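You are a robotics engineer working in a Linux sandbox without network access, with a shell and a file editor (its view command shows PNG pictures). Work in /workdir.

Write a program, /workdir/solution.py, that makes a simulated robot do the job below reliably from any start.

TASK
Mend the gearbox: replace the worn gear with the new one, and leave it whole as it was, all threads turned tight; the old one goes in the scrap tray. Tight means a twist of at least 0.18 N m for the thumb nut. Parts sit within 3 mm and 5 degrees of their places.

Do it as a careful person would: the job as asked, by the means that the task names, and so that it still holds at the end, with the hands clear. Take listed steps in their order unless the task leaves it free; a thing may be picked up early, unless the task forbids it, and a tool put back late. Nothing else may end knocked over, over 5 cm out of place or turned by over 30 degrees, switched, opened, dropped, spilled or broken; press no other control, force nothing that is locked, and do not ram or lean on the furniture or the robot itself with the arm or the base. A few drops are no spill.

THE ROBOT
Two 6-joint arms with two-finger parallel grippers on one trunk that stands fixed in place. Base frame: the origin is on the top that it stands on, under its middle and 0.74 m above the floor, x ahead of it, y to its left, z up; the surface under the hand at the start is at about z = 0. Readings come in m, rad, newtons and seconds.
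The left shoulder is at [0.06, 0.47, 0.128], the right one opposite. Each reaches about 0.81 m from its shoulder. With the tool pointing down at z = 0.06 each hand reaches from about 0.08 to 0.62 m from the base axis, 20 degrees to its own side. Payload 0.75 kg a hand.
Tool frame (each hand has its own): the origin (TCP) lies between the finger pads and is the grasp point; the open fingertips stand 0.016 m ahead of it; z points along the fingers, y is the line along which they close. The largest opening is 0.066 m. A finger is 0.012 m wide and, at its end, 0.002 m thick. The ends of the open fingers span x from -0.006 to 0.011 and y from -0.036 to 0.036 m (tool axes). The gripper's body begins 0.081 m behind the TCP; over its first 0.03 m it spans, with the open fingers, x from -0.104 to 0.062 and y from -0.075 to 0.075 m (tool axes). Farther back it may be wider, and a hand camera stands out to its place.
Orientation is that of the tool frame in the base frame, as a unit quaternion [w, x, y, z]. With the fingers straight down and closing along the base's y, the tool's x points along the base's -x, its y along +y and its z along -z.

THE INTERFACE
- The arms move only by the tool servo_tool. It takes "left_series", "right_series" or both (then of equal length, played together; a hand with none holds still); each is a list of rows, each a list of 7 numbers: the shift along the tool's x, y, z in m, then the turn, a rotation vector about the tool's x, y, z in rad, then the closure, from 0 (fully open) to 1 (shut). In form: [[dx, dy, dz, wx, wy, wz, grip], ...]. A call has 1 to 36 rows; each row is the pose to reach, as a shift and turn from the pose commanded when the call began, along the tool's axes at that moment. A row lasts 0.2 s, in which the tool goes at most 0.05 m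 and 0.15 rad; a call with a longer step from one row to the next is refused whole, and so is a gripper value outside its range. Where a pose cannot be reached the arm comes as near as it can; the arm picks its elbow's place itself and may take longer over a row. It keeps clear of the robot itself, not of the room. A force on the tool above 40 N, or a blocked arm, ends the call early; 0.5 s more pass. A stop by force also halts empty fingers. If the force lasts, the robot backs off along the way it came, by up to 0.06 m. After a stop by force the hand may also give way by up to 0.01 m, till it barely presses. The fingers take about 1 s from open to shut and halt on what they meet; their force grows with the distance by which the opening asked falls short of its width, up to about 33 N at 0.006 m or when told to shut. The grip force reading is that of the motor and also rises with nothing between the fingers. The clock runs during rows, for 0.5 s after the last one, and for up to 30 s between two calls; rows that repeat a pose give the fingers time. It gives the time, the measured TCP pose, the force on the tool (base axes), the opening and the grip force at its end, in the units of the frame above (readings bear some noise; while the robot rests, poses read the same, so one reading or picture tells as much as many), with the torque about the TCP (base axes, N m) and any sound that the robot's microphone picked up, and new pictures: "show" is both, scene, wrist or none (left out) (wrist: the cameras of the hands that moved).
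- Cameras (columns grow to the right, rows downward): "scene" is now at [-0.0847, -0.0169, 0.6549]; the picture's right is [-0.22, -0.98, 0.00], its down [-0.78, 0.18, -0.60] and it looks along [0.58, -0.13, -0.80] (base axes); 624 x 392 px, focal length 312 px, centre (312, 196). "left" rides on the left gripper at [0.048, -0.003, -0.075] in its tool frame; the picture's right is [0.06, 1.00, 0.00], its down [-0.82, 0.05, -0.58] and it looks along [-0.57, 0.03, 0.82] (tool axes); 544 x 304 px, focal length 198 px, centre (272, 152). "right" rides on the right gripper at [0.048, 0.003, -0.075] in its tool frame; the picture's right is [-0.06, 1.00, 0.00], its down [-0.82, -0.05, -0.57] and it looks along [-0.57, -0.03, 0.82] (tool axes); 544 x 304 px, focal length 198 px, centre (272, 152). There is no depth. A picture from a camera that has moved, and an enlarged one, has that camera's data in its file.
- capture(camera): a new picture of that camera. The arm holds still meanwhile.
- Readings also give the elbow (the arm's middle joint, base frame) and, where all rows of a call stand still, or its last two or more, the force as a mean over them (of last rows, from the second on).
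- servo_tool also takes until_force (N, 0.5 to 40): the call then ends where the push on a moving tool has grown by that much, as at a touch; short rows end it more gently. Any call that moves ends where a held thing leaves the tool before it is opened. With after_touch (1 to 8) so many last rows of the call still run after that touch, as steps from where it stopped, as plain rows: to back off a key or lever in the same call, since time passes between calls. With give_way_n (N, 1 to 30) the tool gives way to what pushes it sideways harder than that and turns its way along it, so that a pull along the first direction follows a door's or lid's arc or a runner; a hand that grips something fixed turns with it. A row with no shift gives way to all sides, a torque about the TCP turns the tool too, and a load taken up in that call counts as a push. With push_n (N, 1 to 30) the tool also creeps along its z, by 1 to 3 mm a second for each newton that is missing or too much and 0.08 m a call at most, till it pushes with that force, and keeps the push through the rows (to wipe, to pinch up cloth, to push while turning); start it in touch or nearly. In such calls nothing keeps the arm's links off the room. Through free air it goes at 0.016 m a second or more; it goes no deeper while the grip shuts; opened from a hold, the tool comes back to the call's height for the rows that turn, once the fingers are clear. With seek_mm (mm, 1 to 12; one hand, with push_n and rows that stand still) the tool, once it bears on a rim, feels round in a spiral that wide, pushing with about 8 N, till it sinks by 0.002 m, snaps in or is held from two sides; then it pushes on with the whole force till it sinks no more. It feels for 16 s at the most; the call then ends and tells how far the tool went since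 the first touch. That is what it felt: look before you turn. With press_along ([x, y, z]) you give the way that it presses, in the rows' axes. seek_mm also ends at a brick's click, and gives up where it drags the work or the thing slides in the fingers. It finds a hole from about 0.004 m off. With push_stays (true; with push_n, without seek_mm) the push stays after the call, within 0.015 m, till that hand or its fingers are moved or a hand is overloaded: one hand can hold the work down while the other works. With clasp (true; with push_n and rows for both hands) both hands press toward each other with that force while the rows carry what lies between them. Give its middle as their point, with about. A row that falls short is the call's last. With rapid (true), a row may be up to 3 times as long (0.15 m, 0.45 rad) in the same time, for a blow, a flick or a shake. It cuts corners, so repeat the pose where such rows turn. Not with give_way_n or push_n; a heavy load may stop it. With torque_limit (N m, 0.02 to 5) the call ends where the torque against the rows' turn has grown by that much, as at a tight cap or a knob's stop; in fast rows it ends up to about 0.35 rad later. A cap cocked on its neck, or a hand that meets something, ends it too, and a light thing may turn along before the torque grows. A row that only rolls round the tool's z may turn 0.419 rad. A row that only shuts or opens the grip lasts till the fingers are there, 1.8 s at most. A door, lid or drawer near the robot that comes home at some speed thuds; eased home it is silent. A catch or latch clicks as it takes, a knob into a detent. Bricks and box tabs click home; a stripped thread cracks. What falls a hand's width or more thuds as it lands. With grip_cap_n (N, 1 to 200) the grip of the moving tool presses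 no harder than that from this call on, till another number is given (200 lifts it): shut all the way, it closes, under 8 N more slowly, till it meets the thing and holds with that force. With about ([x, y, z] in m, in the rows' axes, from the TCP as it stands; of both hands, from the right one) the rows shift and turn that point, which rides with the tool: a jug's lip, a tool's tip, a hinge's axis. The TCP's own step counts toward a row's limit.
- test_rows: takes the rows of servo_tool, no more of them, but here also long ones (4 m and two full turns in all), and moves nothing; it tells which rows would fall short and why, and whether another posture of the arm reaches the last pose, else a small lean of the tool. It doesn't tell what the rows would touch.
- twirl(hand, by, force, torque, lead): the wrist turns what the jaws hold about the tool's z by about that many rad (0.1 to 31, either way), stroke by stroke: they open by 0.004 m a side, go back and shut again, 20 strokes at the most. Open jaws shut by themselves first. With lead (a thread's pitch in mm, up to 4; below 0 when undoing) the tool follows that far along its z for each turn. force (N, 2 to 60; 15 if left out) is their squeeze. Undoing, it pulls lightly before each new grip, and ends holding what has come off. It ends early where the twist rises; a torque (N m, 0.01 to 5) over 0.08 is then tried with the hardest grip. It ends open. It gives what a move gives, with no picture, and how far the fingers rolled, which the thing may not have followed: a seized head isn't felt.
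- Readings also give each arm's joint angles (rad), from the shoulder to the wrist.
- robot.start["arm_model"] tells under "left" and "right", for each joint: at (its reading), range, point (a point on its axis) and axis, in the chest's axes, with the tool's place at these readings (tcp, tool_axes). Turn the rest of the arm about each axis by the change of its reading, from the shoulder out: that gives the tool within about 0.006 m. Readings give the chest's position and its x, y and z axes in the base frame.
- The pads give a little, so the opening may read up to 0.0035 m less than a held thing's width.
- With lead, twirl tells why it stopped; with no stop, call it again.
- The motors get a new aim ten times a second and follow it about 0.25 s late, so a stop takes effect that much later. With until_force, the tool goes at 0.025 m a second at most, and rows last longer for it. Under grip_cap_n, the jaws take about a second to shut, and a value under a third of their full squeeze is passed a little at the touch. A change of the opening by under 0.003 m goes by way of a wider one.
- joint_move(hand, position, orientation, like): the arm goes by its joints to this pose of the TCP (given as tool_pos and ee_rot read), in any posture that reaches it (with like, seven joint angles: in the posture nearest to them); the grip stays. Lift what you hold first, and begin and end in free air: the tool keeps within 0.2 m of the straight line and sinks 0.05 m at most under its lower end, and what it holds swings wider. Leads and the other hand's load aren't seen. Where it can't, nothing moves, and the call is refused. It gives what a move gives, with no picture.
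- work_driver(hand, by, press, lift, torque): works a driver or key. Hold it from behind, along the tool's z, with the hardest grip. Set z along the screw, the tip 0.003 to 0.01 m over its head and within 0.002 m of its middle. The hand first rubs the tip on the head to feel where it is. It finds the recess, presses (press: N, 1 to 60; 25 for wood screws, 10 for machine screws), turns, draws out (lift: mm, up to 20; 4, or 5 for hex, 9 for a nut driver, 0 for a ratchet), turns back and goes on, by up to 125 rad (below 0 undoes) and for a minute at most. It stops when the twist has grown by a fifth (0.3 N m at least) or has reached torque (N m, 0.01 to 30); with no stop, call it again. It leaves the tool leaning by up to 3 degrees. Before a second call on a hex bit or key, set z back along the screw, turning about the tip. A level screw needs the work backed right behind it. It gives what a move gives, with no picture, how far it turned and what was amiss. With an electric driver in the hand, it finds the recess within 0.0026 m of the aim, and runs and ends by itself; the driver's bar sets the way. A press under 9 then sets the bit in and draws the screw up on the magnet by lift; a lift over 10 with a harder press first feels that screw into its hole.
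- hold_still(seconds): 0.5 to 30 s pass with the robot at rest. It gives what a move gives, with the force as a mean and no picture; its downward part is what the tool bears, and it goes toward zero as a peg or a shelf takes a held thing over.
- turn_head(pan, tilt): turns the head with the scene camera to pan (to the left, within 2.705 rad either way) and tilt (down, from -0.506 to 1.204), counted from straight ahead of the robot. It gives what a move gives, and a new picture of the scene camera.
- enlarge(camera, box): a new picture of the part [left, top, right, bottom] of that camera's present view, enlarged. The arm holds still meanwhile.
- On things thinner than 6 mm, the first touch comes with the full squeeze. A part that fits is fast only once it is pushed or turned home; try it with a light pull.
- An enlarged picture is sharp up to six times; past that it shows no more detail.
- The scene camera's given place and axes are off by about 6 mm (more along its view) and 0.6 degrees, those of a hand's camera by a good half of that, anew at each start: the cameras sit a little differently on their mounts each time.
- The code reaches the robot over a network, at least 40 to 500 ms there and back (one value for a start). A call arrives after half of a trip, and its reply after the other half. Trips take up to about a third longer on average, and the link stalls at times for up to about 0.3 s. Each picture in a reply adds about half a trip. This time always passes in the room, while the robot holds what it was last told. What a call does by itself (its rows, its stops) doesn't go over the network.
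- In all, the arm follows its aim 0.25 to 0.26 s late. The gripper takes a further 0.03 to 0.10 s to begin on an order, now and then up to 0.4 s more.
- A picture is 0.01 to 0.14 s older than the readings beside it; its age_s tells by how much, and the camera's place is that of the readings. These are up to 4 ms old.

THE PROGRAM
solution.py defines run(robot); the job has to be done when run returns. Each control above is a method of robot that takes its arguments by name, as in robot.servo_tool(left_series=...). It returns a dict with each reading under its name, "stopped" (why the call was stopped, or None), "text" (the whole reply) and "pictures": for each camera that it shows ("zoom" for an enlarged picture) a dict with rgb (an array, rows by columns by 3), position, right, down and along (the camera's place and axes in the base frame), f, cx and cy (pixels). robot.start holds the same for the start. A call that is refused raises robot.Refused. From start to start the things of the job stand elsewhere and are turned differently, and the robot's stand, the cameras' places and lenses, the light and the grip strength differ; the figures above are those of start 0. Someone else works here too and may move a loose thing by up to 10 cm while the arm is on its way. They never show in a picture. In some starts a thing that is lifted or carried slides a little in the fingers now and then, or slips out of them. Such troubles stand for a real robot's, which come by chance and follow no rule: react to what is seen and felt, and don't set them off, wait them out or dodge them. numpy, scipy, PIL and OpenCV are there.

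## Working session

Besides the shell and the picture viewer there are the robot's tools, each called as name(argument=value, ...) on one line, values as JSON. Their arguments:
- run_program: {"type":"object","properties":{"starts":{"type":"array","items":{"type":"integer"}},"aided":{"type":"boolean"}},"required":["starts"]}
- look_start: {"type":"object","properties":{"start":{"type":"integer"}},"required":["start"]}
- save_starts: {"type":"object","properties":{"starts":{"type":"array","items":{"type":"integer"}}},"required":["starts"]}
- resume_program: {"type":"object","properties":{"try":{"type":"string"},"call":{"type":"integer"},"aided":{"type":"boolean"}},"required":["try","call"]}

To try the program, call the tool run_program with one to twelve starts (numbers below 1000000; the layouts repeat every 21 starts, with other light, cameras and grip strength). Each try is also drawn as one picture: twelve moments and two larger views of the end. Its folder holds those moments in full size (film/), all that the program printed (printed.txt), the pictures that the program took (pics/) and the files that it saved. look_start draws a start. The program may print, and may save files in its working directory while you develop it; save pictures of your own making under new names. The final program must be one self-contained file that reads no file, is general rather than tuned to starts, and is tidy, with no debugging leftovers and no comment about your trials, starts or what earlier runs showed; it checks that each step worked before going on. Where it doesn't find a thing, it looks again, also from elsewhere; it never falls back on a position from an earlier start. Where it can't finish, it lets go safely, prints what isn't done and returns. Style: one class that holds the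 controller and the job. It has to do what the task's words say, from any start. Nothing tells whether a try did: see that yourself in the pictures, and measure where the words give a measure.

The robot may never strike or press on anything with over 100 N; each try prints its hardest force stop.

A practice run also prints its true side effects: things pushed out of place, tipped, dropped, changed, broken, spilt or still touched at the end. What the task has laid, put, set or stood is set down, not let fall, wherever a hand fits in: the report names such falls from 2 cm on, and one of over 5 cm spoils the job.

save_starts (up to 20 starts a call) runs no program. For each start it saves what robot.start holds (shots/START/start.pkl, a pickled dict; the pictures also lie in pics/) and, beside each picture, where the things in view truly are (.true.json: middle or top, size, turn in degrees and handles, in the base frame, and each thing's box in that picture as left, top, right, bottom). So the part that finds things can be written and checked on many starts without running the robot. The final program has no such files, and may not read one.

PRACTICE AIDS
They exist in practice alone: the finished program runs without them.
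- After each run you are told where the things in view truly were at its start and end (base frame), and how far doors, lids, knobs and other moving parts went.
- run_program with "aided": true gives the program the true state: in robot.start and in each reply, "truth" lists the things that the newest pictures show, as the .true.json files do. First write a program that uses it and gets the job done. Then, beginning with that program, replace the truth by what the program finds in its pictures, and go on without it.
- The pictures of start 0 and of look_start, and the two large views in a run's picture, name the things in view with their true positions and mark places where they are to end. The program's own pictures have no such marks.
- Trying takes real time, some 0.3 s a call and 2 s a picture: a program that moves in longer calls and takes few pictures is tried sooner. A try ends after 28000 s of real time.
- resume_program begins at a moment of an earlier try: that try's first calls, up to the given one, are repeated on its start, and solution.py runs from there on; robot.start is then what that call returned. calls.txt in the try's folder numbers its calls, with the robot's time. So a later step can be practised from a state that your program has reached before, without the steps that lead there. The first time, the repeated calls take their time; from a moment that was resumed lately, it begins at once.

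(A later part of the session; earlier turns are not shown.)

```bash
cd /workdir; ls; wc -l src/*; cat src/a_head.py
```

```text
__pycache__
mk.sh
pics
runs
shots
solution.py
src
start0
tools
  215 src/a_head.py
  282 src/b_arm.py
  189 src/c_eye.py
  188 src/d_survey.py
  588 src/e_job.py
  116 src/z_dev.py
 1578 total
"""Replaces the worn gear of a gearbox and closes the gearbox again."""
import cv2
import numpy as np
from numpy.linalg import inv, norm
from scipy.spatial import ConvexHull
from scipy.spatial.transform import Rotation

UP = np.array([0.0, 0.0, 1.0])
FLIP = np.diag([1.0, -1.0, -1.0, 1.0])
DARK, ANY, LINE = 1, 0, 2  # Kinds of edge: darker inside, any step, thin dark line.


def frame(place=(0, 0, 0), turn=(0, 0, 0)):
    pose = np.eye(4)
    pose[:3, :3], pose[:3, 3] = Rotation.from_rotvec(turn).as_matrix(), place
    return pose


def spin(angle):
    return frame(turn=angle * UP)


def shifted(pose, shift):
    return frame(shift) @ pose


def apply(pose, points):
    return np.asarray(points, float) @ pose[:3, :3].T + pose[:3, 3]


def offset(goal, pose):
    """The shift and the rotation vector, in base axes, that take pose to goal."""
    return np.concatenate([goal[:3, 3] - pose[:3, 3], cv2.Rodrigues(goal[:3, :3] @ pose[:3, :3].T)[0][:, 0]])


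def moved(pose, step):
    result = frame(pose[:3, 3] + step[:3], step[3:])
    result[:3, :3] = result[:3, :3] @ pose[:3, :3]
    return result


def yaw(pose):
    return np.arctan2(pose[1, 0], pose[0, 0])


def tilt(pose):
    return np.arccos(np.clip(pose[2, 2], -1, 1))


def wrap(angle, period=2 * np.pi):
    return (angle + period / 2) % period - period / 2


def chain(corners, step, kind):
    """Edge samples (point, tangent, kind) along a line of corners."""
    rows = []
    for a, b in zip(np.array(corners[:-1], float), np.array(corners[1:], float)):
        count = max(1, round(norm(b - a) / step))
        rows += [[*(a + (b - a) * (i + 0.5) / count), *((b - a) / norm(b - a)), kind] for i in range(count)]
    return np.array(rows)


def loop(corners, z, step, kind=ANY):
    return chain([(x, y, z) for x, y in [*corners, corners[0]]], step, kind)


def oblong(x0, x1, y):
    return [(x0, -y), (x1, -y), (x1, y), (x0, y)]


def star(count, profile, x=0.0):
    """An outline that repeats a profile of (radius, sideways offset) count times round (x, 0)."""
    return [(x + r * np.cos(a) - s * np.sin(a), r * np.sin(a) + s * np.cos(a))
            for a in np.arange(count) * 2 * np.pi / count for r, s in profile]


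def ring(radius, z, x=0.0, count=24, kind=ANY):
    return loop(star(count, [(radius / np.cos(np.pi / count), 0)], x), z, 1.0, kind)


def prism(corners, z0, z1):
    return np.array([(x, y, z) for x, y in corners for z in (z0, z1)])


def drum(radius, z0, z1, x=0.0):
    return prism(star(12, [(radius, 0)], x), z0, z1)


def faces(points):
    """The planes that bound a convex solid, with a level one that blunts any ridge at its top."""
    return np.unique(np.vstack([ConvexHull(points).equations, (*UP, -points[:, 2].max())]).round(6), axis=0)


def project(view, points):
    local = (np.asarray(points, float) - view["pose"][:3, 3]) @ view["pose"][:3, :3]
    return view["centre"] + view["f"] * local[..., :2] / np.maximum(local[..., 2:], 1e-3)


def sample(image, pixels):
    """Values of an image at rows of pixel positions; zero outside it."""
    return cv2.remap(image, (pixels - 0.5).astype(np.float32), None, cv2.INTER_LINEAR)


TEETH = star(22, [(0.01935, -0.00145), (0.0212, -0.0012), (0.0233, -0.0004),
                  (0.0233, 0.0004), (0.0212, 0.0012), (0.01935, 0.00145)])
LOBES = np.array(star(12, [(0.0134, 0), (0.01185, 0.00317)]))
LID = [(x, y, 0.046) for x, y in oblong(-0.0642, 0.0642, 0.029)]
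LEANS = (0, 0.3, np.pi, 0.8, 2.35, np.pi / 2)  # The tilts at which a round part comes to rest.
GEAR = dict(
    edges=[ring(0.0075, 0.026, count=36), ring(0.0032, 0.026), ring(0.0076, 0.010)],
    teeth=[loop(TEETH, 0.010, 0.002)],
    under=[loop(TEETH, 0, 0.002), ring(0.0032, 0)],
    solids=[drum(0.0235, 0, 0.010), drum(0.0077, 0.010, 0.026)],
    seat=(0.034, 0, 0.018), entry=0.0315, pitch=np.pi / 11, width=0.015, hold=(0.002, 0, 0.029), radius=0.024,
    middle=0.01, rim=(0.005, 0.045), leans=LEANS)

# Each part in its own frame: the origin is the middle of its underside. The seat is its place in the
# housing, entry the height above that at which its bore meets the shaft, hold the point where the tool grips it,
# and rim the height and width at which it is gripped when it has toppled.
PARTS = {
    "thumb nut": dict(
        edges=[ring(0.0034, 0.016)],
        teeth=[loop(0.955 * LOBES, 0.016, 0.0012), loop(LOBES, 0.005, 0.0012)],
        under=[loop(LOBES, 0.005, 0.0012), ring(0.007, 0), ring(0.003, 0)],
        solids=[drum(0.0122, 0.005, 0.015), drum(0.007, 0, 0.005)],
        seat=(0, 0, 0.058), entry=0.0133, pitch=np.pi / 6, width=0.026, hold=(0, 0, 0.019), radius=0.013,
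        tint=(-1.15, -0.01, 0.02), middle=0.01, rim=(0.0105, 0.026), leans=LEANS),
    "cover": dict(
        edges=[chain((LID + LID)[i:i + 2], 0.002, ANY if i % 2 else DARK) for i in range(4)] + [ring(0.004, 0.046)],
        teeth=[],
        solids=[prism(oblong(-0.064, 0.064, 0.029), 0, 0.046)],
        seat=(0, 0, 0.012), entry=0.015, pitch=np.pi, width=0.058, hold=(0, 0, 0.045), radius=0.071,
        tint=(-0.9, -0.03, 0.09), middle=0.03, leans=LEANS[:2]),
    "double gear": dict(
        edges=[ring(0.0084, 0.036, count=36), ring(0.0032, 0.0362), ring(0.0086, 0.0226)],
        teeth=[loop(TEETH, 0.0226, 0.002)],
        under=[loop(TEETH, 0.013, 0.002), ring(0.0032, 0)],
        solids=[drum(0.0135, 0, 0.013), drum(0.0235, 0.013, 0.0226), drum(0.0087, 0.0226, 0.036)],
        seat=(0, 0, 0.018), entry=0.0533, pitch=np.pi / 11, width=0.017, hold=(0.002, 0, 0.0415), radius=0.024,
        tint=(-0.68, -0.26, 0.48), middle=0.02, rim=(0.018, 0.045), leans=LEANS),
    "worn gear": dict(GEAR, tint=(-0.9, 0.2, -0.26)),
    "new gear": dict(GEAR, tint=(-0.15, 0, 0)),
}

# The housing's origin lies on the table under the stud; its x points away from the motor.
HOUSING = dict(
    edges=[loop(oblong(-0.0599, 0.0599, 0.0247), 0.0138, 0.002, LINE),
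           loop(oblong(-0.155, 0.072, 0.036), 0.0105, 0.004, DARK),
           ring(0.0064, 0.046, -0.034), ring(0.0018, 0.050, -0.034, 16),
           ring(0.0018, 0.050, 0.034, 16), ring(0.002, 0.0718, 0, 16)],
    solids=[prism(oblong(-0.155, 0.072, 0.036), 0, 0.0102), drum(0.022, -0.152, -0.068, 0.035)[:, ::-1],
            drum(0.0135, 0.031, 0.041, -0.034), drum(0.0065, 0.016, 0.046, -0.034),
            drum(0.003, 0.016, 0.072), drum(0.003, 0.016, 0.050, 0.034)],
    tint=(-0.8, -0.02, 0.05), middle=0.02, pitch=2 * np.pi)
GEARBOX = dict(
    edges=[HOUSING["edges"][1]] + [rows + np.r_[PARTS[name]["seat"], 0, 0, 0, 0]
                                   for name in ("cover", "thumb nut") for rows in (PARTS[name]["teeth"] or PARTS[name]["edges"][:4])],
    solids=HOUSING["solids"][:2] + [PARTS[name]["solids"][0] + PARTS[name]["seat"] for name in ("cover", "thumb nut")],
    tint=(-1.1, -0.03, 0.09), middle=0.04, pitch=2 * np.pi)
TRAY = dict(
    edges=[loop(oblong(-0.0545, 0.0545, 0.0445), 0.028, 0.003)],
    solids=[prism(oblong(-0.055, 0.055, 0.045), 0, 0.028)],
    tint=(-0.73, 0.85, 0), middle=0.014, pitch=np.pi)
CUP = dict(
    edges=[ring(0.0435, 0.112, count=48), ring(0.03, 0, count=36)],
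    solids=[np.vstack([drum(0.031, 0, 0), drum(0.046, 0.112, 0.112)])],
    tint=(-0.95, 0.15, -0.2), middle=0.045, pitch=0.0)
BLOCK = dict(
    edges=[loop(oblong(-0.0295, 0.0295, 0.0295), 0.008, 0.002)],
    solids=[prism(oblong(-0.0295, 0.0295, 0.0295), 0, 0.008), drum(0.004, 0.008, 0.03)],
    tint=(-0.42, 0.18, -0.26), middle=0.010, pitch=np.pi / 2)
BOARD = [(-0.21, -0.0965, 0.0), (0.21, -0.0965, 0.0), (0.21, 0.06, 0.265), (-0.21, 0.06, 0.265)]
LEAFLET = dict(
    edges=[chain(BOARD + BOARD[:1], 0.006, ANY)],
    solids=[np.vstack([BOARD, (-0.21, 0.0965, 0), (0.21, 0.0965, 0)])],
    tint=(-0.2, 0, 0), middle=0.11, pitch=2 * np.pi)
SHAPES = {**PARTS, "housing": HOUSING, "gearbox": GEARBOX, "tray": TRAY, "cup": CUP, "block": BLOCK, "leaflet": LEAFLET,
          "trunk": dict(solids=[drum(0.05, 0, 0.03), np.vstack([drum(0.025, 0.03, 0.03), drum(0.025, 0.5, 0.5, -0.12)])])}

# The table's plane in cells of 2 mm.
GRID = np.dstack(np.broadcast_arrays(np.arange(0.76, -0.06, -0.002)[:, None], np.arange(0.44, -0.56, -0.002), 0.0))


class GearboxMender:
    """Controls both arms and the cameras, and does the job with them."""

    HANDS = ("left", "right")
    JOINTS = [0, 1, 3, 4, 5, 6]
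    PLAY = np.array([4.0, 13.0, 4.0, 2.0, 1.5, 4.0]) * 1e-3  # How far friction keeps each joint behind its aim.
    OPENING = 0.066
    PADS = frame((0.002, 0, 0.010))
    TOPPLED = 0.55  # From this tilt on, a part is gripped by its rim and set upright.
    TWIST = 0.28  # N m beyond the wrist's friction: well over what counts as tight, well under what strips the thread.

    def __init__(self, robot):
        self.robot = robot
        self.random = np.random.default_rng(0)
        self.arms = {hand: self.describe_arm(hand) for hand in self.HANDS}
        self.lenses = {name: self.as_view(picture) for name, picture in robot.start["pictures"].items()}
        self.q, self.reading = {}, {}
        self.note(robot.start)
        for hand, arm in self.arms.items():
            arm["mount"] = inv(self.tool(hand)) @ self.lenses[hand]["pose"]
            self.trust_reading(hand)
        self.hulls = {name: [faces(points) for points in shape["solids"]] for name, shape in SHAPES.items()}
        self.place = {"trunk": frame()}  # Where each thing that is not in a hand was last seen.
        self.held = {}  # For each hand that holds a part: its name and its pose in the tool frame.
        self.fitted = dict.fromkeys(["worn gear", "double gear", "cover", "thumb nut"], 0.0)  # Height above the seat.
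        self.pan, self.scene_shift = None, np.zeros(3)
        self.first_place = None  # Where the gearbox stood at first.
        self.lost = {}  # Where each lost thing was last known to be.
        self.idle_twist = []  # Torque readings while the nut turned freely.
        self.turned = dict.fromkeys(PARTS, 0.0)  # How each part is, or is to be, turned in the housing.
        self.toothed = None  # The gear in the housing whose teeth were last measured.
```

```bash
cd /workdir; cat src/b_arm.py
```

```text
    # ---------------------------------------------------------------- arm model

    def describe_arm(self, hand):
        start = self.robot.start
        model = start["arm_model"][hand]
        at, limits, points, axes = (np.array(model[key])[self.JOINTS] for key in ("at", "range", "point", "axis"))
        tool = frame(np.add(model["tcp"], start["chest position"]),
                     Rotation.from_matrix(np.transpose(model["tool_axes"])).as_rotvec())
        return dict(at=at, limits=limits.T, points=points + start["chest position"], tool=tool,
                    axes=axes / norm(axes, axis=1)[:, None], closure=0.0, width=0.0, lag=np.zeros(6), mount_fit=0.4,
                    error=np.zeros(9), doubt=np.diag([0.04] * 6 + [0.004] * 3) ** 2)

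    def forward(self, hand, q):
        """The tool's pose, its Jacobian and the joints' places for these joint angles."""
        arm = self.arms[hand]
        turns = Rotation.from_rotvec(arm["axes"] * (q - arm["at"])[:, None]).as_matrix()
        link, points, axes = np.eye(4), [], []
        for point, axis, turn in zip(arm["points"], arm["axes"], turns):
            points.append(link[:3, :3] @ point + link[:3, 3])
            axes.append(link[:3, :3] @ axis)
            link[:3, :3] = link[:3, :3] @ turn
            link[:3, 3] = points[-1] - link[:3, :3] @ point
        pose, points, axes = link @ arm["tool"], np.array(points), np.array(axes).T
        levers = (pose[:3, 3] - points).T
        return pose, np.vstack([axes[[1, 2, 0]] * levers[[2, 0, 1]] - axes[[2, 0, 1]] * levers[[1, 2, 0]], axes]), points

    def inverse(self, hand, goal, q):
        low, high = self.arms[hand]["limits"] + [[0, 0, 0.25, 0, 0, -9], [0, 0, 0, 0, 0, 9]]
        for _ in range(30):
            pose, jacobian, _ = self.forward(hand, q)
            miss = offset(goal, pose)
            if np.abs(miss).max() < 1e-5:
                break
            step = np.linalg.solve(jacobian.T @ jacobian + 1e-5 * np.eye(6), jacobian.T @ miss)
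            q = np.clip(q + step * min(1, 0.4 / np.abs(step).max()), low, high)
        return q

    def tool(self, hand, q=None):
        """Where the tool truly is at these joint readings, as far as the cameras have told."""
        error = self.arms[hand]["error"]
        return shifted(self.forward(hand, (self.q[hand] if q is None else q) + error[:6])[0], error[6:])

    def joints_for(self, hand, goal, near=None):
        """The joint readings that put the tool at goal, or as near as it comes."""
        arm = self.arms[hand]
        seed = arm["at"] if near is None else near
        q = self.inverse(hand, shifted(goal, -arm["error"][6:]), seed + arm["error"][:6]) - arm["error"][:6]
        if near is None:
            q[5] = wrap(q[5])
        return np.clip(q, *arm["limits"])

    def reaches(self, hand, goal):
        if norm(apply(goal, (0, 0, -0.2)) - self.arms[hand]["error"][6:] - self.shoulder(hand)) > 0.607:
            return False
        return np.abs(offset(goal, self.tool(hand, self.joints_for(hand, goal)))).max() < 0.001

    def learn_error(self, hand, rows, miss, noise, point):
        """Kalman update of the joints' offsets from some rows of the offset of a point fixed to the tool."""
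        arm = self.arms[hand]
        pose, jacobian, _ = self.forward(hand, self.q[hand] + arm["error"][:6])
        jacobian[:3] += np.cross(jacobian[3:].T, point - pose[:3, 3]).T
        effect = np.hstack([jacobian, np.eye(6, 3)])[rows]
        gain = arm["doubt"] @ effect.T @ inv(effect @ arm["doubt"] @ effect.T + np.diag(noise) ** 2)
        arm["error"] += gain @ miss
        arm["doubt"] -= gain @ effect @ arm["doubt"]

    def trust_reading(self, hand):
        """Whatever the tool's true lean, its place is within some millimetres of the reading."""
        place = self.tool(hand)[:3, 3]
        self.learn_error(hand, [0, 1, 2], self.forward(hand, self.q[hand])[0][:3, 3] - place, [0.006] * 3, place)

    def shoulder(self, hand):
        return self.arms[hand]["points"][1]

    def outward(self, hand, point):
        way = (point - self.shoulder(hand)) * (1, 1, 0)
        return way / norm(way)

    def facing(self, hand, point):
        """The level frame at a point whose x points at the shoulder, as the unrolled tool's x does."""
        way = self.outward(hand, point)
        return frame(point, np.arctan2(-way[1], -way[0]) * UP)

    def leaned(self, hand, pose, angle):
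        """The tool's pose with the fingers leaned away from the shoulder, about their pads."""
        turn = angle * np.cross(self.outward(hand, pose[:3, 3]), UP)
        return moved(pose @ self.PADS, np.r_[0, 0, 0, turn]) @ inv(self.PADS)

    def clearance(self, hand, q, skip=(), tips=True):
        """How far the arm stays from the table and the known things on it; with tips, also the fingertips and their load."""
        pose, (_, shoulder, elbow, _, wrist, _) = self.tool(hand, q), self.forward(hand, q)[2]
        bend = moved(frame(), np.r_[0, 0, 0, -0.197 * np.cross(UP, self.outward(hand, wrist))])
        corner = shoulder + 0.98 * apply(bend, elbow - shoulder)
        links = [(shoulder, corner, 0.022), (corner, elbow, 0.035), (elbow, wrist, 0.03),
                 (wrist, apply(pose, (0, 0, -0.11)), 0.035)]
        side = max(self.gap(hand), 0.03) / 2
        body = [(-0.094, 0, -0.095), (-0.094, 0, -0.125), (-0.055, 0, -0.095), (0.052, 0, -0.085)]
        body += [(x, y, -0.095) for x in (-0.02, 0.02) for y in (-0.065, -0.03, 0.03, 0.065)]
        body += [(0.003, s * (side + y), z) for s in (-1, 1) for y, z in ((0.012, -0.05), (0.002, -0.02))]
        body += [(0.003, s * (side - 0.006), 0.004) for s in (-1, 1) if tips]
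        balls = [np.c_[np.linspace(a, b, 10), np.full(10, radius)] for a, b, radius in links]
        balls.append(np.c_[apply(pose, body), np.full(len(body), 0.012)])
        if tips and hand in self.held:
            name, grasp = self.held[hand]
            corners = np.vstack(PARTS[name]["solids"])
            corners = apply(pose @ grasp, np.vstack([corners * (x, 1, 1) for x in (0, 0.5, 1)]))
            balls.append(np.c_[corners, np.zeros(len(corners))])
        balls = np.vstack(balls)
        room = np.minimum(self.distances(balls[:, :3], self.place.keys() - set(skip)), balls[:, 2] + 0.02)
        return (room - balls[:, 3]).min()

    def distances(self, points, names):
        room = np.ones(len(points))
        for name in names:
            local = apply(inv(self.place[name]), points)
            for planes in self.hulls[name]:
                room = np.minimum(room, (local @ planes[:, :3].T + planes[:, 3]).max(1))
        return room

    # ---------------------------------------------------------------- motion

    def note(self, reply):
        self.reading = reply
        for hand in self.HANDS:
            w, x, y, z = reply[hand + "_ee_rot"]
            pose = frame(reply[hand + "_tool_pos"], Rotation.from_quat([x, y, z, w]).as_rotvec())
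            self.q[hand] = self.inverse(hand, pose, np.array(reply[hand + "_joint angles"])[self.JOINTS])

    def gap(self, hand):
        return self.reading[hand + "_finger_gap"]

    def play(self, hand, path, touch=False, **options):
        """Runs through joint readings, aiming ahead of each joint by as much as its friction holds it back.

        With touch, the tool may be held short by something, and is then known to press on it."""
        arm, lag = self.arms[hand], np.zeros(6)
        path = list(path)
        while path:
            start = self.q[hand]
            last, aim, rows = start, start + arm["lag"], []
            origin, reached = inv(self.forward(hand, aim)[0]), np.zeros(6)
            while path and len(rows) < 30:
                going = np.abs(path[0] - last) > 0.15 * self.PLAY + 2e-4
                lag = np.where(going, np.sign(path[0] - last) * self.PLAY, lag)
                last = np.where(going, path.pop(0), last)
                step = offset(origin @ self.forward(hand, last + lag)[0], np.eye(4))
                if norm(step[3:]) > 2.6 and rows:
                    path.insert(0, last)
                    break
                count = int(max(norm((step - reached)[:3]) / 0.048, norm((step - reached)[3:]) / 0.145)) + 1
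                rows += [[*row, arm["closure"]] for row in np.linspace(reached, step, count + 1)[1:].tolist()]
                aim, reached = last + lag, step
            self.note(self.robot.servo_tool(**{hand + "_series": rows}, **options))
            arm["lag"] = aim - self.q[hand]
            if self.reading["stopped"]:
                arm["lag"] = np.zeros(6)
                return False
            if not touch:
                went = np.abs(self.q[hand] - start) > 0.003
                arm["lag"] = np.where(went, lag, np.clip(arm["lag"], -self.PLAY, self.PLAY))
        return True

    def line(self, hand, q, goal, step):
        """Joint readings along a straight line from q to goal, easing in and out."""
        start = self.tool(hand, q)
        way = offset(goal, start)
        count = int(1.5 * max(norm(way[:3]) / step, norm(way[3:]) / 0.11)) + 1
        path = [q]
        for share in np.linspace(0, 1, count + 1)[1:]:
            path.append(self.joints_for(hand, moved(start, way * share ** 2 * (3 - 2 * share)), path[-1]))
        return path[1:]

    def swing(self, hand, start, end):
        """Joint readings along an even change of all joints, easing in and out."""
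        poses = [self.tool(hand, q) for q in np.linspace(start, end, 13)]
        steps = np.array([offset(b, a) for a, b in zip(poses, poses[1:])])
        count = int(18 * max(norm(steps[:, :3], axis=1).max() / 0.035, norm(steps[:, 3:], axis=1).max() / 0.125)) + 1
        return [start + (end - start) * share ** 2 * (3 - 2 * share) for share in np.linspace(0, 1, count + 1)[1:]]

    def slide(self, hand, goal, step=0.02, **options):
        return self.play(hand, self.line(hand, self.q[hand], goal, step), **options)

    def rise(self, hand, height, step=0.02, **options):
        return self.slide(hand, shifted(self.tool(hand), height * UP), step, **options)

    def lifted(self, hand, q, height):
        """The joint readings with the tool raised to a height, and leaned as far as its reach demands."""
        pose = self.tool(hand, q)
        if height <= pose[2, 3]:
            return q
        for lean in np.arange(0, 1.3, 0.1):
            goal = self.leaned(hand, shifted(pose, (height - pose[2, 3]) * UP), lean)
            if self.reaches(hand, goal):
                break
        return self.joints_for(hand, goal, q)

    def room_along(self, hand, corners, least):
        """The room on a way through these joint readings, or some value below least. A load is kept from over the cup."""
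        ends, room = np.array([self.tool(hand, q)[:3, 3] for q in (corners[0], corners[-1])]), 1.0
        way = np.vstack([np.linspace(a, b, int(np.abs((b - a) / (1, 1, 1, 3, 3, 5)).max() / 0.04) + 2)
                         for a, b in zip(corners, corners[1:])])
        for q in self.random.permutation(way):
            place = self.tool(hand, q)[:3, 3]
            if norm((place - ends) * (4, 4, 1), axis=1).min() > 0.03:
                room = min(room, self.clearance(hand, q))
                if hand in self.held and "cup" in self.place:
                    room = min(room, max(0.008, norm((place - self.place["cup"][:3, 3])[:2]) - 0.05))
            if room < least:
                break
        return room

    def route(self, hand, start, end):
        """The lowest way up, across and down that is clear of the things. Gives the room on it and its corners."""
        best = (-1.0, None)
        for height in np.arange(min(self.tool(hand, q)[2, 3] for q in (start, end)), 0.42, 0.015):
            a, b = self.lifted(hand, start, height), self.lifted(hand, end, height)
            for via in ([], [np.r_[b[0], a[1:]]], [np.r_[a[0], b[1:]]]):
                corners = [start, a, *via, b, end]
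                room = self.room_along(hand, corners, best[0] + 0.002)
                if room >= best[0] + 0.002:
                    best = room, corners
                if best[0] > 0.017:
                    return best
        return best

    def travel(self, hand, goal):
        room, corners = self.route(hand, self.q[hand], self.joints_for(hand, goal))
        if room < -0.008:
            raise RuntimeError(f"the {hand} arm has no free way")
        if not self.play(hand, [q for a, b in zip(corners, corners[1:]) for q in self.swing(hand, a, b)]):
            raise RuntimeError(f"the {hand} arm was stopped on its way")

    def home(self, hand):
        place = self.shoulder(hand) * (1, 0.87, 0) + (0.33, 0, 0.24 if hand == "left" else 0.34)
        return self.facing(hand, place) @ FLIP

    def retire(self, hand):
        """Takes an arm out of the way of the other one and of the scene camera."""
        if norm(offset(self.home(hand), self.tool(hand))[:3]) < 0.04:
            return
        if len(self.place) == 1:
            raised = self.lifted(hand, self.q[hand], self.home(hand)[2, 3])
            self.play(hand, self.swing(hand, self.q[hand], raised))
        self.travel(hand, self.home(hand))

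    def trim(self, hand, point, shift, turn=0.0, lifter=2, **options):
        """Shifts a point that rides with the tool a little: sideways by the wrist, which has little friction,
        and up or down by one more joint.

        A brief roll on the way makes the robot solve its own pose afresh, and so more exactly."""
        pose, jacobian, _ = self.forward(hand, self.q[hand] + self.arms[hand]["error"][:6])
        jacobian[:3] += np.cross(jacobian[3:].T, point - pose[:3, 3]).T
        aims, joints = ([0, 1, 2, 5], [lifter, 3, 4, 5]) if shift[2] else ([0, 1, 5], [3, 4, 5])
        step, rows = np.zeros(6), int(abs(shift[2]) / 0.004) + 1
        step[joints] = np.linalg.solve(jacobian[np.ix_(aims, joints)], np.r_[shift, 0, 0, turn][aims])
        path = self.q[hand] + np.outer(np.minimum(np.arange(1, rows + 2) / rows, 1), step)
        path[-2, 5] += 0.04
        return self.play(hand, path, **options)

    def settle(self, hand, goal, point=(0, 0, 0), leeway=0.002):
        """Brings the tool to goal, most exactly at a point given in the tool frame. Leeway is that of the height."""
        for attempt in range(8):
            pose = self.tool(hand)
            miss, turn = apply(goal, point) - apply(pose, point), offset(goal, pose)[3:]
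            miss[2] *= abs(miss[2]) > leeway * (0.75 if attempt < 4 else 2)
            if attempt < 2 and (norm(miss[:2]) > 0.004 or abs(miss[2]) > 0.008 or norm(turn[:2]) > 0.025):
                self.slide(hand, goal, 0.012)
            elif norm(miss[:2]) > 0.0008 or abs(miss[2]) > leeway or abs(turn[2]) > 0.02:
                gain = max(0.4, 1 - 0.0006 / (norm(miss[:2]) + 1e-9))
                self.trim(hand, apply(pose, point), miss * (gain, gain, 0.7), turn[2])
            else:
                break

    def jaws(self, hand, opening, force=None):
        """Opens the fingers to a width, or with a force shuts them on what lies between them."""
        arm = self.arms[hand]
        if np.any(np.abs(arm["lag"]) > 1.2 * self.PLAY):
            self.play(hand, [self.q[hand]])
        arm["closure"] = float(np.clip(1 - opening / self.OPENING, 0, 1))
        row = [0, 0, 0, 0, 0, 0, arm["closure"]]
        self.note(self.robot.servo_tool(**{hand + "_series": [row]}, **({"grip_cap_n": force} if force else {})))
```

```bash
cd /workdir; cat src/c_eye.py
```

```text
    # ---------------------------------------------------------------- pictures

    @staticmethod
    def as_view(picture):
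        axes = np.transpose([picture[key] for key in ("right", "down", "along")])
        rgb = picture["rgb"].astype(np.float32)
        return dict(rgb=rgb, f=picture["f"], centre=np.array([picture["cx"], picture["cy"]], float),
                    pose=frame(picture["position"], Rotation.from_matrix(axes).as_rotvec()),
                    tone=np.log(rgb.mean(2) + 12), fingers=[])

    def finger_shapes(self, hand):
        side = self.gap(hand) / 2 + 0.0004
        corners = np.array([(-0.0025, side, 0.016), (0.0075, side, 0.016), (0.0075, side + 0.002, 0.016),
                            (-0.0025, side + 0.002, 0.016), (-0.011, side, -0.045), (0.024, side + 0.016, -0.045),
                            (0.010, side, -0.045), (0.024, side + 0.03, -0.045), (-0.011, side + 0.03, -0.045)])
        return [apply(self.tool(hand), corners * (1, s, 1)) for s in (-1, 1)]

    def look(self, camera, points=None):
        """A new picture, enlarged to what surrounds the points if any are given."""
        lens = self.lenses[camera]
        if camera in self.HANDS:
            lens["pose"] = self.tool(camera) @ self.arms[camera]["mount"]
        size = np.array(lens["tone"].shape[::-1])
        box = np.array([[0, 0], size])
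        if points is not None:
            pixels = np.clip(project(lens, points), 0, size)
            half = size / 2 * np.clip((np.ptp(pixels, axis=0) / size).max(), 1 / 6, 1)
            middle = np.clip((pixels.min(0) + pixels.max(0)) / 2, half, size - half)
            box = np.array([middle - half, middle + half]).round()
        if np.ptp(box[:, 0]) > 0.9 * size[0]:
            view = self.as_view(self.robot.capture(camera=camera)["pictures"][camera])
        else:
            view = self.as_view(self.robot.enlarge(camera=camera, box=box.astype(int).ravel().tolist())["pictures"]["zoom"])
        return dict(view, pose=lens["pose"], fingers=self.finger_shapes(camera) if camera in self.HANDS else [])

    def surround(self, name, pose, margin):
        corners = apply(pose, np.vstack(SHAPES[name]["solids"]))
        return np.vstack([corners + margin * way for way in np.vstack([np.eye(3)[:2], -np.eye(3)[:2]])])

    @staticmethod
    def unhidden(view, bodies, margin=0.0015):
        """A mask of the pixels that none of these bodies covers."""
        mask = np.ones(view["tone"].shape, np.uint8)
        mask[:2], mask[-2:], mask[:, :2], mask[:, -2:] = 0, 0, 0, 0
        for points in bodies:
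            outline = cv2.convexHull(np.clip(project(view, points), -9000, 9000).astype(np.int32))
            rim = margin * view["f"] / norm(points - view["pose"][:3, 3], axis=1).max()
            cv2.fillConvexPoly(mask, outline, 0)
            cv2.polylines(mask, [outline], True, 0, int(2 * rim) + 1)
        return mask.astype(np.float32)

    @staticmethod
    def visible(edges, hulls, eye):
        """The edge samples that the thing's own solids leave in view. Only outlines keep their dark side."""
        points, seen = edges[:, :3], np.ones(len(edges), bool)
        for planes in hulls:
            height, slope = points @ planes[:, :3].T + planes[:, 3] + 0.0004, (eye - points) @ planes[:, :3].T
            crossing = -height / np.where(np.abs(slope) < 1e-9, 1e-9, slope)
            enter, leave = np.where(slope < 0, crossing, 0).max(1), np.where(slope >= 0, crossing, 1).min(1)
            seen &= np.maximum(enter, 0) >= leave
        edges = edges.copy()
        near_side = (np.cross(edges[:, 3:6], UP) * (eye - points)).sum(1) > 0
        edges[near_side & (edges[:, 6] == DARK), 6] = ANY
        return edges[seen]

    @staticmethod
    def imaged(view, edges, pose):
        """The edge samples' pixels, their outward normals, and how far a step of the pose moves them that way."""
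        points = apply(pose, edges[:, :3])
        pixels = project(view, points)
        along = project(view, points + 1e-5 * edges[:, 3:6] @ pose[:3, :3].T) - pixels
        normals = along[:, ::-1] * (-1, 1) / (norm(along, axis=1)[:, None] + 1e-12)
        push = np.stack([((project(view, points + 1e-6 * way) - pixels) * normals).sum(1) / 1e-6
                         for way in np.eye(3)], 1)
        return pixels, normals, np.hstack([push, np.cross(points - pose[:3, 3], push)])

    def search(self, view, mask, edges, pose, spread):
        """Tries many poses within spread of pose, from blurred to sharp, and gives the best matching one."""
        scale = view["f"] / norm(pose[:3, 3] - view["pose"][:3, 3])
        edges = edges[self.random.permutation(len(edges))[:160]]
        _, normals, slopes = self.imaged(view, edges, pose)
        effect = slopes.T @ slopes / len(edges)
        coarse = max(1.2, 0.05 * scale * norm(edges[:, :3].std(0)))
        cells = np.sqrt(np.linalg.det(np.eye(6) + effect * np.outer(spread, spread) * (1.2 / coarse) ** 2))
        steps = self.random.uniform(-1, 1, (int(np.clip(10 * cells, 600, 30000)), 6)) * spread
        steps[0] = 0
        arms = edges[:, :3] @ pose[:3, :3].T
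        for blur in np.geomspace(coarse, np.clip(0.0003 * scale, 0.8, coarse), 6)[[0, 0, 1, 2, 3, 4, 5]]:
            smooth = cv2.GaussianBlur(view["tone"], (0, 0), blur)
            field = np.dstack(np.gradient(smooth)[::-1]) * 2.5 * blur
            field *= (mask / (norm(field, axis=2) + 0.08))[..., None]
            score = []
            for batch in np.array_split(steps, len(steps) // 3000 + 1):
                turns = Rotation.from_rotvec(batch[:, 3:]).as_matrix().transpose(0, 2, 1)
                found = sample(field, project(view, arms @ turns + (pose[:3, 3] + batch[:, :3])[:, None]))
                across, strength = (found * normals).sum(2), np.hypot(found[..., 0], found[..., 1]) + 1e-6
                score.append(np.where(edges[:, 6] == DARK, across, 2 * across ** 2 / strength - strength).mean(1))
            best = steps[np.argsort(-np.concatenate(score))[:30]]
            jitter = np.linalg.cholesky(inv(effect * (2 / blur) ** 2 + np.diag((4 / spread) ** 2)))
            steps = np.repeat(best, 30, 0) + self.random.normal(size=(900, 6)) @ jitter.T
            steps[::30] = best
        return moved(pose, best[0])

    @staticmethod
    def edge_offsets(view, edges, pixels, normals, reach, width):
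        """For each sample, how far along its normal the nearest clear edge lies; NaN where there is none."""
        smooth = cv2.GaussianBlur(view["tone"], (0, 0), 0.7)
        across = np.arange(-reach - width, reach + width + 1)[None, :, None] * normals[:, None]
        tones = sum(sample(smooth, (pixels + side * normals[:, ::-1] * (1, -1))[:, None] + across)
                    for side in (-1.2, 0, 1.2)) / 3
        step = np.gradient(tones, axis=1)[:, width:-width]
        tones = cv2.GaussianBlur(tones, (0, 1), width * 0.35, sigmaY=1e-3)
        inner, middle, outer = tones[:, :-2 * width], tones[:, width:-width], tones[:, 2 * width:]
        groove = ((inner + outer) / 2 - middle - 0.25 * np.abs(inner - outer)) / 2
        clear = np.where(edges[:, 6:] == LINE, groove, np.where(edges[:, 6:] == DARK, step, np.abs(step)))
        a, b, c = clear[:, :-2], clear[:, 1:-1], clear[:, 2:]
        places = np.arange(1 - reach, reach)
        peaks = np.where((b >= c) & (b > a), b, 0)
        pick = np.arange(len(edges)), np.argmax(np.minimum(peaks, 0.1) * np.exp(-(places / reach) ** 2) + 0.05 * peaks, 1)
        fine = np.clip(0.5 * (a - c)[pick] / np.minimum((a - 2 * b + c)[pick], -1e-9), -0.5, 0.5)
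        return np.where(peaks[pick] > 0.012, places[pick[1]] + fine, np.nan)

    def match(self, view, edges, hulls, guess, spread, hidden=()):
        """Fits a thing's edges to a picture. Gives its pose and the share of the edges that were found there.

        Spread tells how far the guess may be off: sideways, in height, in tilt and in yaw."""
        spread = np.array(spread)[[0, 0, 1, 2, 2, 3]]
        mask = self.unhidden(view, [*view["fingers"], *hidden])

        def shown(pose):
            some = self.visible(edges, hulls, apply(inv(pose), view["pose"][:3, 3])) if hulls else edges
            return some[sample(mask, project(view, apply(pose, some[:, :3]))[None])[0] > 0.99] if len(some) else some

        some = shown(guess)
        if len(some) < 15:
            return guess, 0.0
        middle = np.r_[some[:, :3].mean(0), 0, 0, 0, 0]
        there, back = frame(middle[:3]), frame(-middle[:3])
        pose = self.search(view, mask, some - middle, guess @ there, spread)
        scale = view["f"] / norm(pose[:3, 3] - view["pose"][:3, 3])
        for span in (0.0009, 0.0007, 0.0005, 0.0005, 0.0005):
            some, reach = shown(pose @ back) - middle, max(3, round(span * scale))
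            if len(some) < 15:
                return guess, 0.0
            pixels, normals, slopes = self.imaged(view, some, pose)
            misses = self.edge_offsets(view, some, pixels, normals, reach, int(np.clip(0.0014 * scale, 2, 12)))
            found, soft, step = np.isfinite(misses), max(0.5, 0.2 * reach), np.zeros(6)
            slopes, misses, drift = slopes[found], misses[found], offset(pose, guess @ there)
            for _ in range(4):
                weighed = slopes.T * 0.3 / (soft * (1 + ((misses - slopes @ step) / soft) ** 2)) ** 2
                step = np.linalg.solve(weighed @ slopes + np.diag((2 / spread) ** 2),
                                       weighed @ misses - drift * (2 / spread) ** 2)
            pose = moved(pose, step)
        return pose @ back, np.sum(np.abs(misses - slopes @ step) < max(0.8, 0.0002 * scale)) / len(some)

    @staticmethod
    def best(match, spreads, good):
        """The best of the matches within ever wider spreads, up to the first one that is good."""
        best = match(spreads[0])
        for spread in spreads[1:]:
            if best[1] < good:
                best = max(best, match(spread), key=lambda fit: fit[1] + 0.03 * (fit is best))
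        return best

    def match_shape(self, view, name, guess, spread, hidden=()):
        shape = SHAPES[name]
        below = "under" in shape and apply(inv(guess), view["pose"][:3, 3])[2] < shape["middle"]
        edges = shape["under"] if below else shape["edges"] + shape.get("teeth", [])
        return self.match(view, np.vstack(edges), self.hulls[name], guess, spread, hidden)

    def calibrate(self, hand):
        """Finds where the hand's camera truly sits from where it sees the open fingertips, unless that is sure."""
        arm = self.arms[hand]
        if arm["mount_fit"] > 0.65:
            return
        self.jaws(hand, self.OPENING)
        side = self.OPENING / 2 + 0.0004
        tip = np.array([(0.0152, side + 0.0083, -0.012), (0.0075, side + 0.0016, 0.016), (0.0075, side, 0.016),
                        (-0.0025, side, 0.016), (-0.0054, side, -0.005)])
        edges = np.vstack([chain(tip[i:i + 2], 0.0012, DARK) for i in (0, 2, 3)]
                          + [chain(tip[i:i + 2][::-1] * (1, -1, 1), 0.0012, DARK) for i in (0, 2, 3)])
        pose = self.tool(hand)
        view = self.look(hand, apply(pose, [(x, y, 0.005) for x in (-0.03, 0.03) for y in (-0.052, 0.052)]))
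        view["fingers"] = []
        seen, share = self.best(lambda spread: self.match(view, edges, None, pose, spread),
                                [(reach, reach, 0.008, 0.008) for reach in (0.008, 0.011, 0.014)], 0.8)
        if share > arm["mount_fit"]:
            arm.update(mount=inv(seen) @ pose @ arm["mount"], mount_fit=share)
```

```bash
cd /workdir; cat src/d_survey.py
```

```text
    # ---------------------------------------------------------------- looking over the table

    def solids(self, name, pose=None):
        return [apply(self.place[name] if pose is None else pose, points) for points in SHAPES[name]["solids"]]

    def covered(self, view, bodies, margin=0.0):
        """The cells of the table that these bodies hide in a picture."""
        return 1 - sample(self.unhidden(view, bodies, margin), project(view, GRID))

    def map_table(self, view):
        """Lays a picture onto the table's plane and adds the tints against the table, the roughness and the bare cells."""
        tone = sample(cv2.GaussianBlur(np.log(view["rgb"] + 12), (0, 0), 0.8), project(view, GRID))
        rough = norm(np.dstack(np.gradient(tone, axis=(0, 1))), axis=2)
        tint = tone @ np.array([[1 / 3, 1, 0], [1 / 3, -1, -1], [1 / 3, 0, 1]], np.float32)
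        smooth = cv2.erode(((rough < 0.04) & (tone.min(2) > 0)).astype(np.uint8), np.ones((3, 3)))
        count, labels, stats, _ = cv2.connectedComponentsWithStats(smooth)
        patches = [label for label in range(1, count) if stats[label, cv2.CC_STAT_AREA] > 1500]
        if not patches:
            raise RuntimeError("the table is not in view")
        tints = np.array([np.median(tint[labels == label], axis=0) for label in patches])
        main = np.argmax(stats[patches, cv2.CC_STAT_AREA] * np.exp(3 * tints[:, 0]))
        alike = np.all(np.abs(tints - tints[main]) < (0.35, 0.06, 0.08), axis=1)
        bare = np.isin(labels, np.array(patches)[alike]).astype(np.float32)
        weight = cv2.GaussianBlur(bare, (0, 0), 25)[..., None]
        table = (cv2.GaussianBlur(tint * bare[..., None], (0, 0), 25) + 1e-3 * tints[main]) / (weight + 1e-3)
        outline = cv2.convexHull(np.argwhere(bare)[:, ::-1].astype(np.int32))
        top = cv2.erode(cv2.fillConvexPoly(np.zeros_like(bare), outline, 1), np.ones((5, 5)), borderValue=0)
        return dict(view, tint=tint - table, rough=rough, bare=bare, top=top)

    def candidates(self, view, name, near=None):
        """The places that look most like the thing, best first: on the table, or near a point also on other things."""
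        shape, eye = SHAPES[name], view["pose"][:3, 3]
        others = self.place.keys() & {"trunk", "cup", "leaflet"} if near is not None else self.place
        bodies = [points for other in others for points in self.solids(other)]
        bodies += [drum(0.12, 0, 0.13) + self.shoulder(hand) * (1, 1, 0) for hand in self.HANDS]
        unknown = (1 - view["bare"]) * (1 - self.covered(view, bodies + view["fingers"], 0.006))
        if near is not None:
            unknown *= 0.15 + 0.85 * np.exp(-(norm((GRID - near)[..., :2], axis=2) / 0.07) ** 2)
        elif shape["middle"] < 0.1:
            unknown *= view["top"]
        scatter = np.add((0.25, 0.08, 0.08), 0.35 * np.abs(shape["tint"]))
        like = np.exp(-(((view["tint"] - shape["tint"]) / scatter) ** 2).sum(2)) * unknown
        if norm(shape["tint"]) < 0.3:
            like *= np.minimum(view["rough"] / 0.15, 1)
        size = np.sqrt(np.prod(np.ptp(np.vstack(shape["solids"])[:, :2], axis=0))) / 0.002
        score = cv2.GaussianBlur(like.astype(np.float32), (0, 0), size / 3, borderType=cv2.BORDER_CONSTANT)
        least = max(0.04, 0.3 * score.max())
        for _ in range(4):
            row, column = np.unravel_index(score.argmax(), score.shape)
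            if score[row, column] < least:
                return
            ray = GRID[row, column] + np.outer(np.arange(0.12, shape["middle"] - 1e-6, -0.001), (eye - GRID[row, column]) / eye[2])
            lands = self.distances(ray, self.place.keys() - {"tray", *others}) < shape["middle"]
            yield ray[np.argmax(lands) if lands.any() else -1] - shape["middle"] * UP
            cv2.circle(score, (int(column), int(row)), int(size), 0, -1)

    @staticmethod
    def resting_poses(name, spot, lean):
        """Poses in which the thing may rest at a spot, leaning by this much."""
        shape = SHAPES[name]
        for way in np.arange(8 if 0 < lean < np.pi else 1) * np.pi / 4:
            for turn in np.linspace(0, shape["pitch"], int(shape["pitch"] / 0.6) + 1, endpoint=False):
                pose = frame(turn=(lean * np.cos(way), lean * np.sin(way), 0)) @ spin(turn)
                corners = apply(pose, np.vstack(shape["solids"]))
                yield shifted(pose, spot - (*apply(pose, shape["middle"] * UP)[:2], corners[:, 2].min()))

    def identify(self, camera, name, spot, table):
        """Fits the thing, turned any way, to a close picture of a spot. Gives its pose and how well it fits.

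        A pose counts the less, the more it would hide of what the map shows as bare table or in another colour."""
        shape = SHAPES[name]
        size = norm(np.vstack(shape["solids"])[:, :2], axis=1).max()
        view = self.look(camera, drum(1.3 * size + 0.025, 0, 2 * shape["middle"]) + spot)
        eye = view["pose"][:3, 3]
        nearer = [points for other in self.place if other != name and size < 0.1 for points in self.solids(other)
                  if norm((points.mean(0) - eye)[:2]) < norm((spot - eye)[:2]) and points[:, 2].max() > spot[2] + 0.035]

        def rated(guess, spread):
            pose, share = self.match_shape(view, name, guess, spread, nearer)
            shown = sample(self.unhidden(view, []), project(view, apply(pose, shape["edges"][0][:, :3]))[None]).mean()
            covered = self.covered(table, self.solids(name, pose)) - self.covered(table, []) > 0.5
            if not covered.any():
                return pose, 0.0
            share = share * min(1, shown / 0.7) - 1.5 * table["bare"][covered].mean()
            if name in PARTS:
                share -= 1.5 * max(0, norm((np.median(table["tint"][covered], axis=0) - shape["tint"])[1:]) - 0.2)
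            return pose, share - 0.04 * np.sum(tilt(pose) > np.array([0.12, self.TOPPLED]))

        fits, rise = [], 0.005 + min(0.01, spot[2])
        level = np.array([0.012 + 0.3 * size, rise, 0.03, np.clip(shape["pitch"] / 2, 0.01, 0.3)])
        for lean in shape.get("leans", [0]):
            slant = min(0.35, 0.5 * np.sin(lean))
            spread = (0.006 + 0.2 * size, rise, slant, max(slant, level[3])) if slant > 0.1 else level
            fits += [rated(pose, spread) for pose in self.resting_poses(name, spot, lean)]
            if max(fit[1] for fit in fits) > 0.65:
                break
        for narrow, turn in ((0.6, 0), (0.6, shape["pitch"] / 2), (0.2, 0)):
            pose, _ = max(fits, key=lambda fit: fit[1])
            fits.append(rated(pose @ spin(turn), level * (narrow, 1, 1 + 4 * (tilt(pose) > 0.12), narrow)))
        return max(fits, key=lambda fit: fit[1])

    def find(self, name, table, camera="scene", near=None):
        """Looks for a thing in a map of the table, and notes its place if it is there."""
        best = (None, 0.0)
        self.place.pop(name, None)
        for spot in self.candidates(table, name, near):
            best = max(best, self.identify(camera, name, spot, table), key=lambda fit: fit[1])
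            if best[1] > 0.55:
                break
        if best[1] > 0.4:
            self.place[name] = best[0]
        return name in self.place

    def see_table(self, pan=0.05):
        """Maps the table with the scene camera."""
        if pan == self.pan:
            return self.map_table(self.look("scene"))
        self.pan, view = pan, self.as_view(self.robot.turn_head(pan=pan, tilt=0.95)["pictures"]["scene"])
        self.lenses["scene"] = dict(view, pose=shifted(view["pose"], self.scene_shift))
        return self.map_table(self.lenses["scene"])

    def find_by_hand(self, hand, name, point):
        """Looks for a thing near a point with a hand's camera."""
        beyond = max(0, norm((point - self.shoulder(hand))[:2]) - 0.51)
        spot = (point - beyond * self.outward(hand, point)) * (1, 1, 0) + 0.1 * UP
        low = self.joints_for(hand, self.facing(hand, spot) @ FLIP)
        above = max((self.lifted(hand, low, height) for height in (0.15, 0.2, 0.25, 0.3)),
                    key=lambda q: min(self.clearance(hand, q), 0.015))
        self.jaws(hand, self.OPENING)
        self.travel(hand, self.tool(hand, above))
        return self.find(name, self.map_table(self.look(hand)), hand, point)

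    def locate(self, name):
        """Searches the table for a thing: with the scene camera, turned this way and that, then with the left hand."""
        for hand in self.HANDS:
            self.retire(hand)
        if any(self.find(name, self.see_table(pan)) for pan in (0.05, -0.35, 0.4)):
            return
        for bearing, reach in ((-0.75, 0.5), (-1.15, 0.5), (-0.85, 0.34), (-1.3, 0.34), (-0.95, 0.62)):
            point = self.shoulder("left") * (1, 1, 0) + reach * np.array([np.cos(bearing), np.sin(bearing), 0])
            if self.find_by_hand("left", name, point):
                return
        raise RuntimeError(f"the {name} was not found")

    def find_housing(self):
        """Finds the housing with the scene camera. Gives by how much the left hand's camera sees it elsewhere."""
        name = "gearbox" if "cover" in self.fitted else "housing"
        if name not in self.place:
            self.locate(name)
        pose = self.place.pop(name)
        self.set_housing(frame((*pose[:2, 3], 0), yaw(pose) * UP))
        if self.arms["left"]["mount_fit"] < 0.65:
            self.travel("left", self.place["housing"] @ frame((0.1, 0, 0.16)) @ FLIP)
            self.calibrate("left")
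        self.survey_housing((0.035, 0.01, 0.08, 0.08))
        return (self.place["housing"] - pose)[:3, 3] * (1, 1, 0)

    def look_again(self, *names):
        """Notes the new places of those of these things that the scene camera shows to have been moved."""
        table = self.see_table()
        for name in self.place.keys() & names:
            known = self.place[name]
            if not self.find(name, table) or norm((self.place[name] - known)[:2, 3]) < 0.02:
                self.place[name] = known

    def survey(self):
        """Finds the things on the table."""
        for hand in self.HANDS:
            self.retire(hand)
        self.calibrate("left")
        self.place = {"trunk": frame()}
        table = self.see_table()
        for name in ("leaflet", "gearbox", "tray", "block", "cup", "new gear"):
            self.find(name, table)
        for name in ("leaflet", "cup"):
            if name not in self.place:
                self.find(name, self.see_table(-0.35))
        if "tray" not in self.place:
            self.locate("tray")
        shift = self.find_housing()
        self.first_place = self.place["housing"]
        self.scene_shift += shift
        self.lenses["scene"]["pose"] = shifted(self.lenses["scene"]["pose"], shift)
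        for name in self.place.keys() - self.fitted.keys() - {"housing", "trunk"}:
            self.place[name] = shifted(self.place[name], shift)
        if "new gear" not in self.place:
            self.locate("new gear")
```

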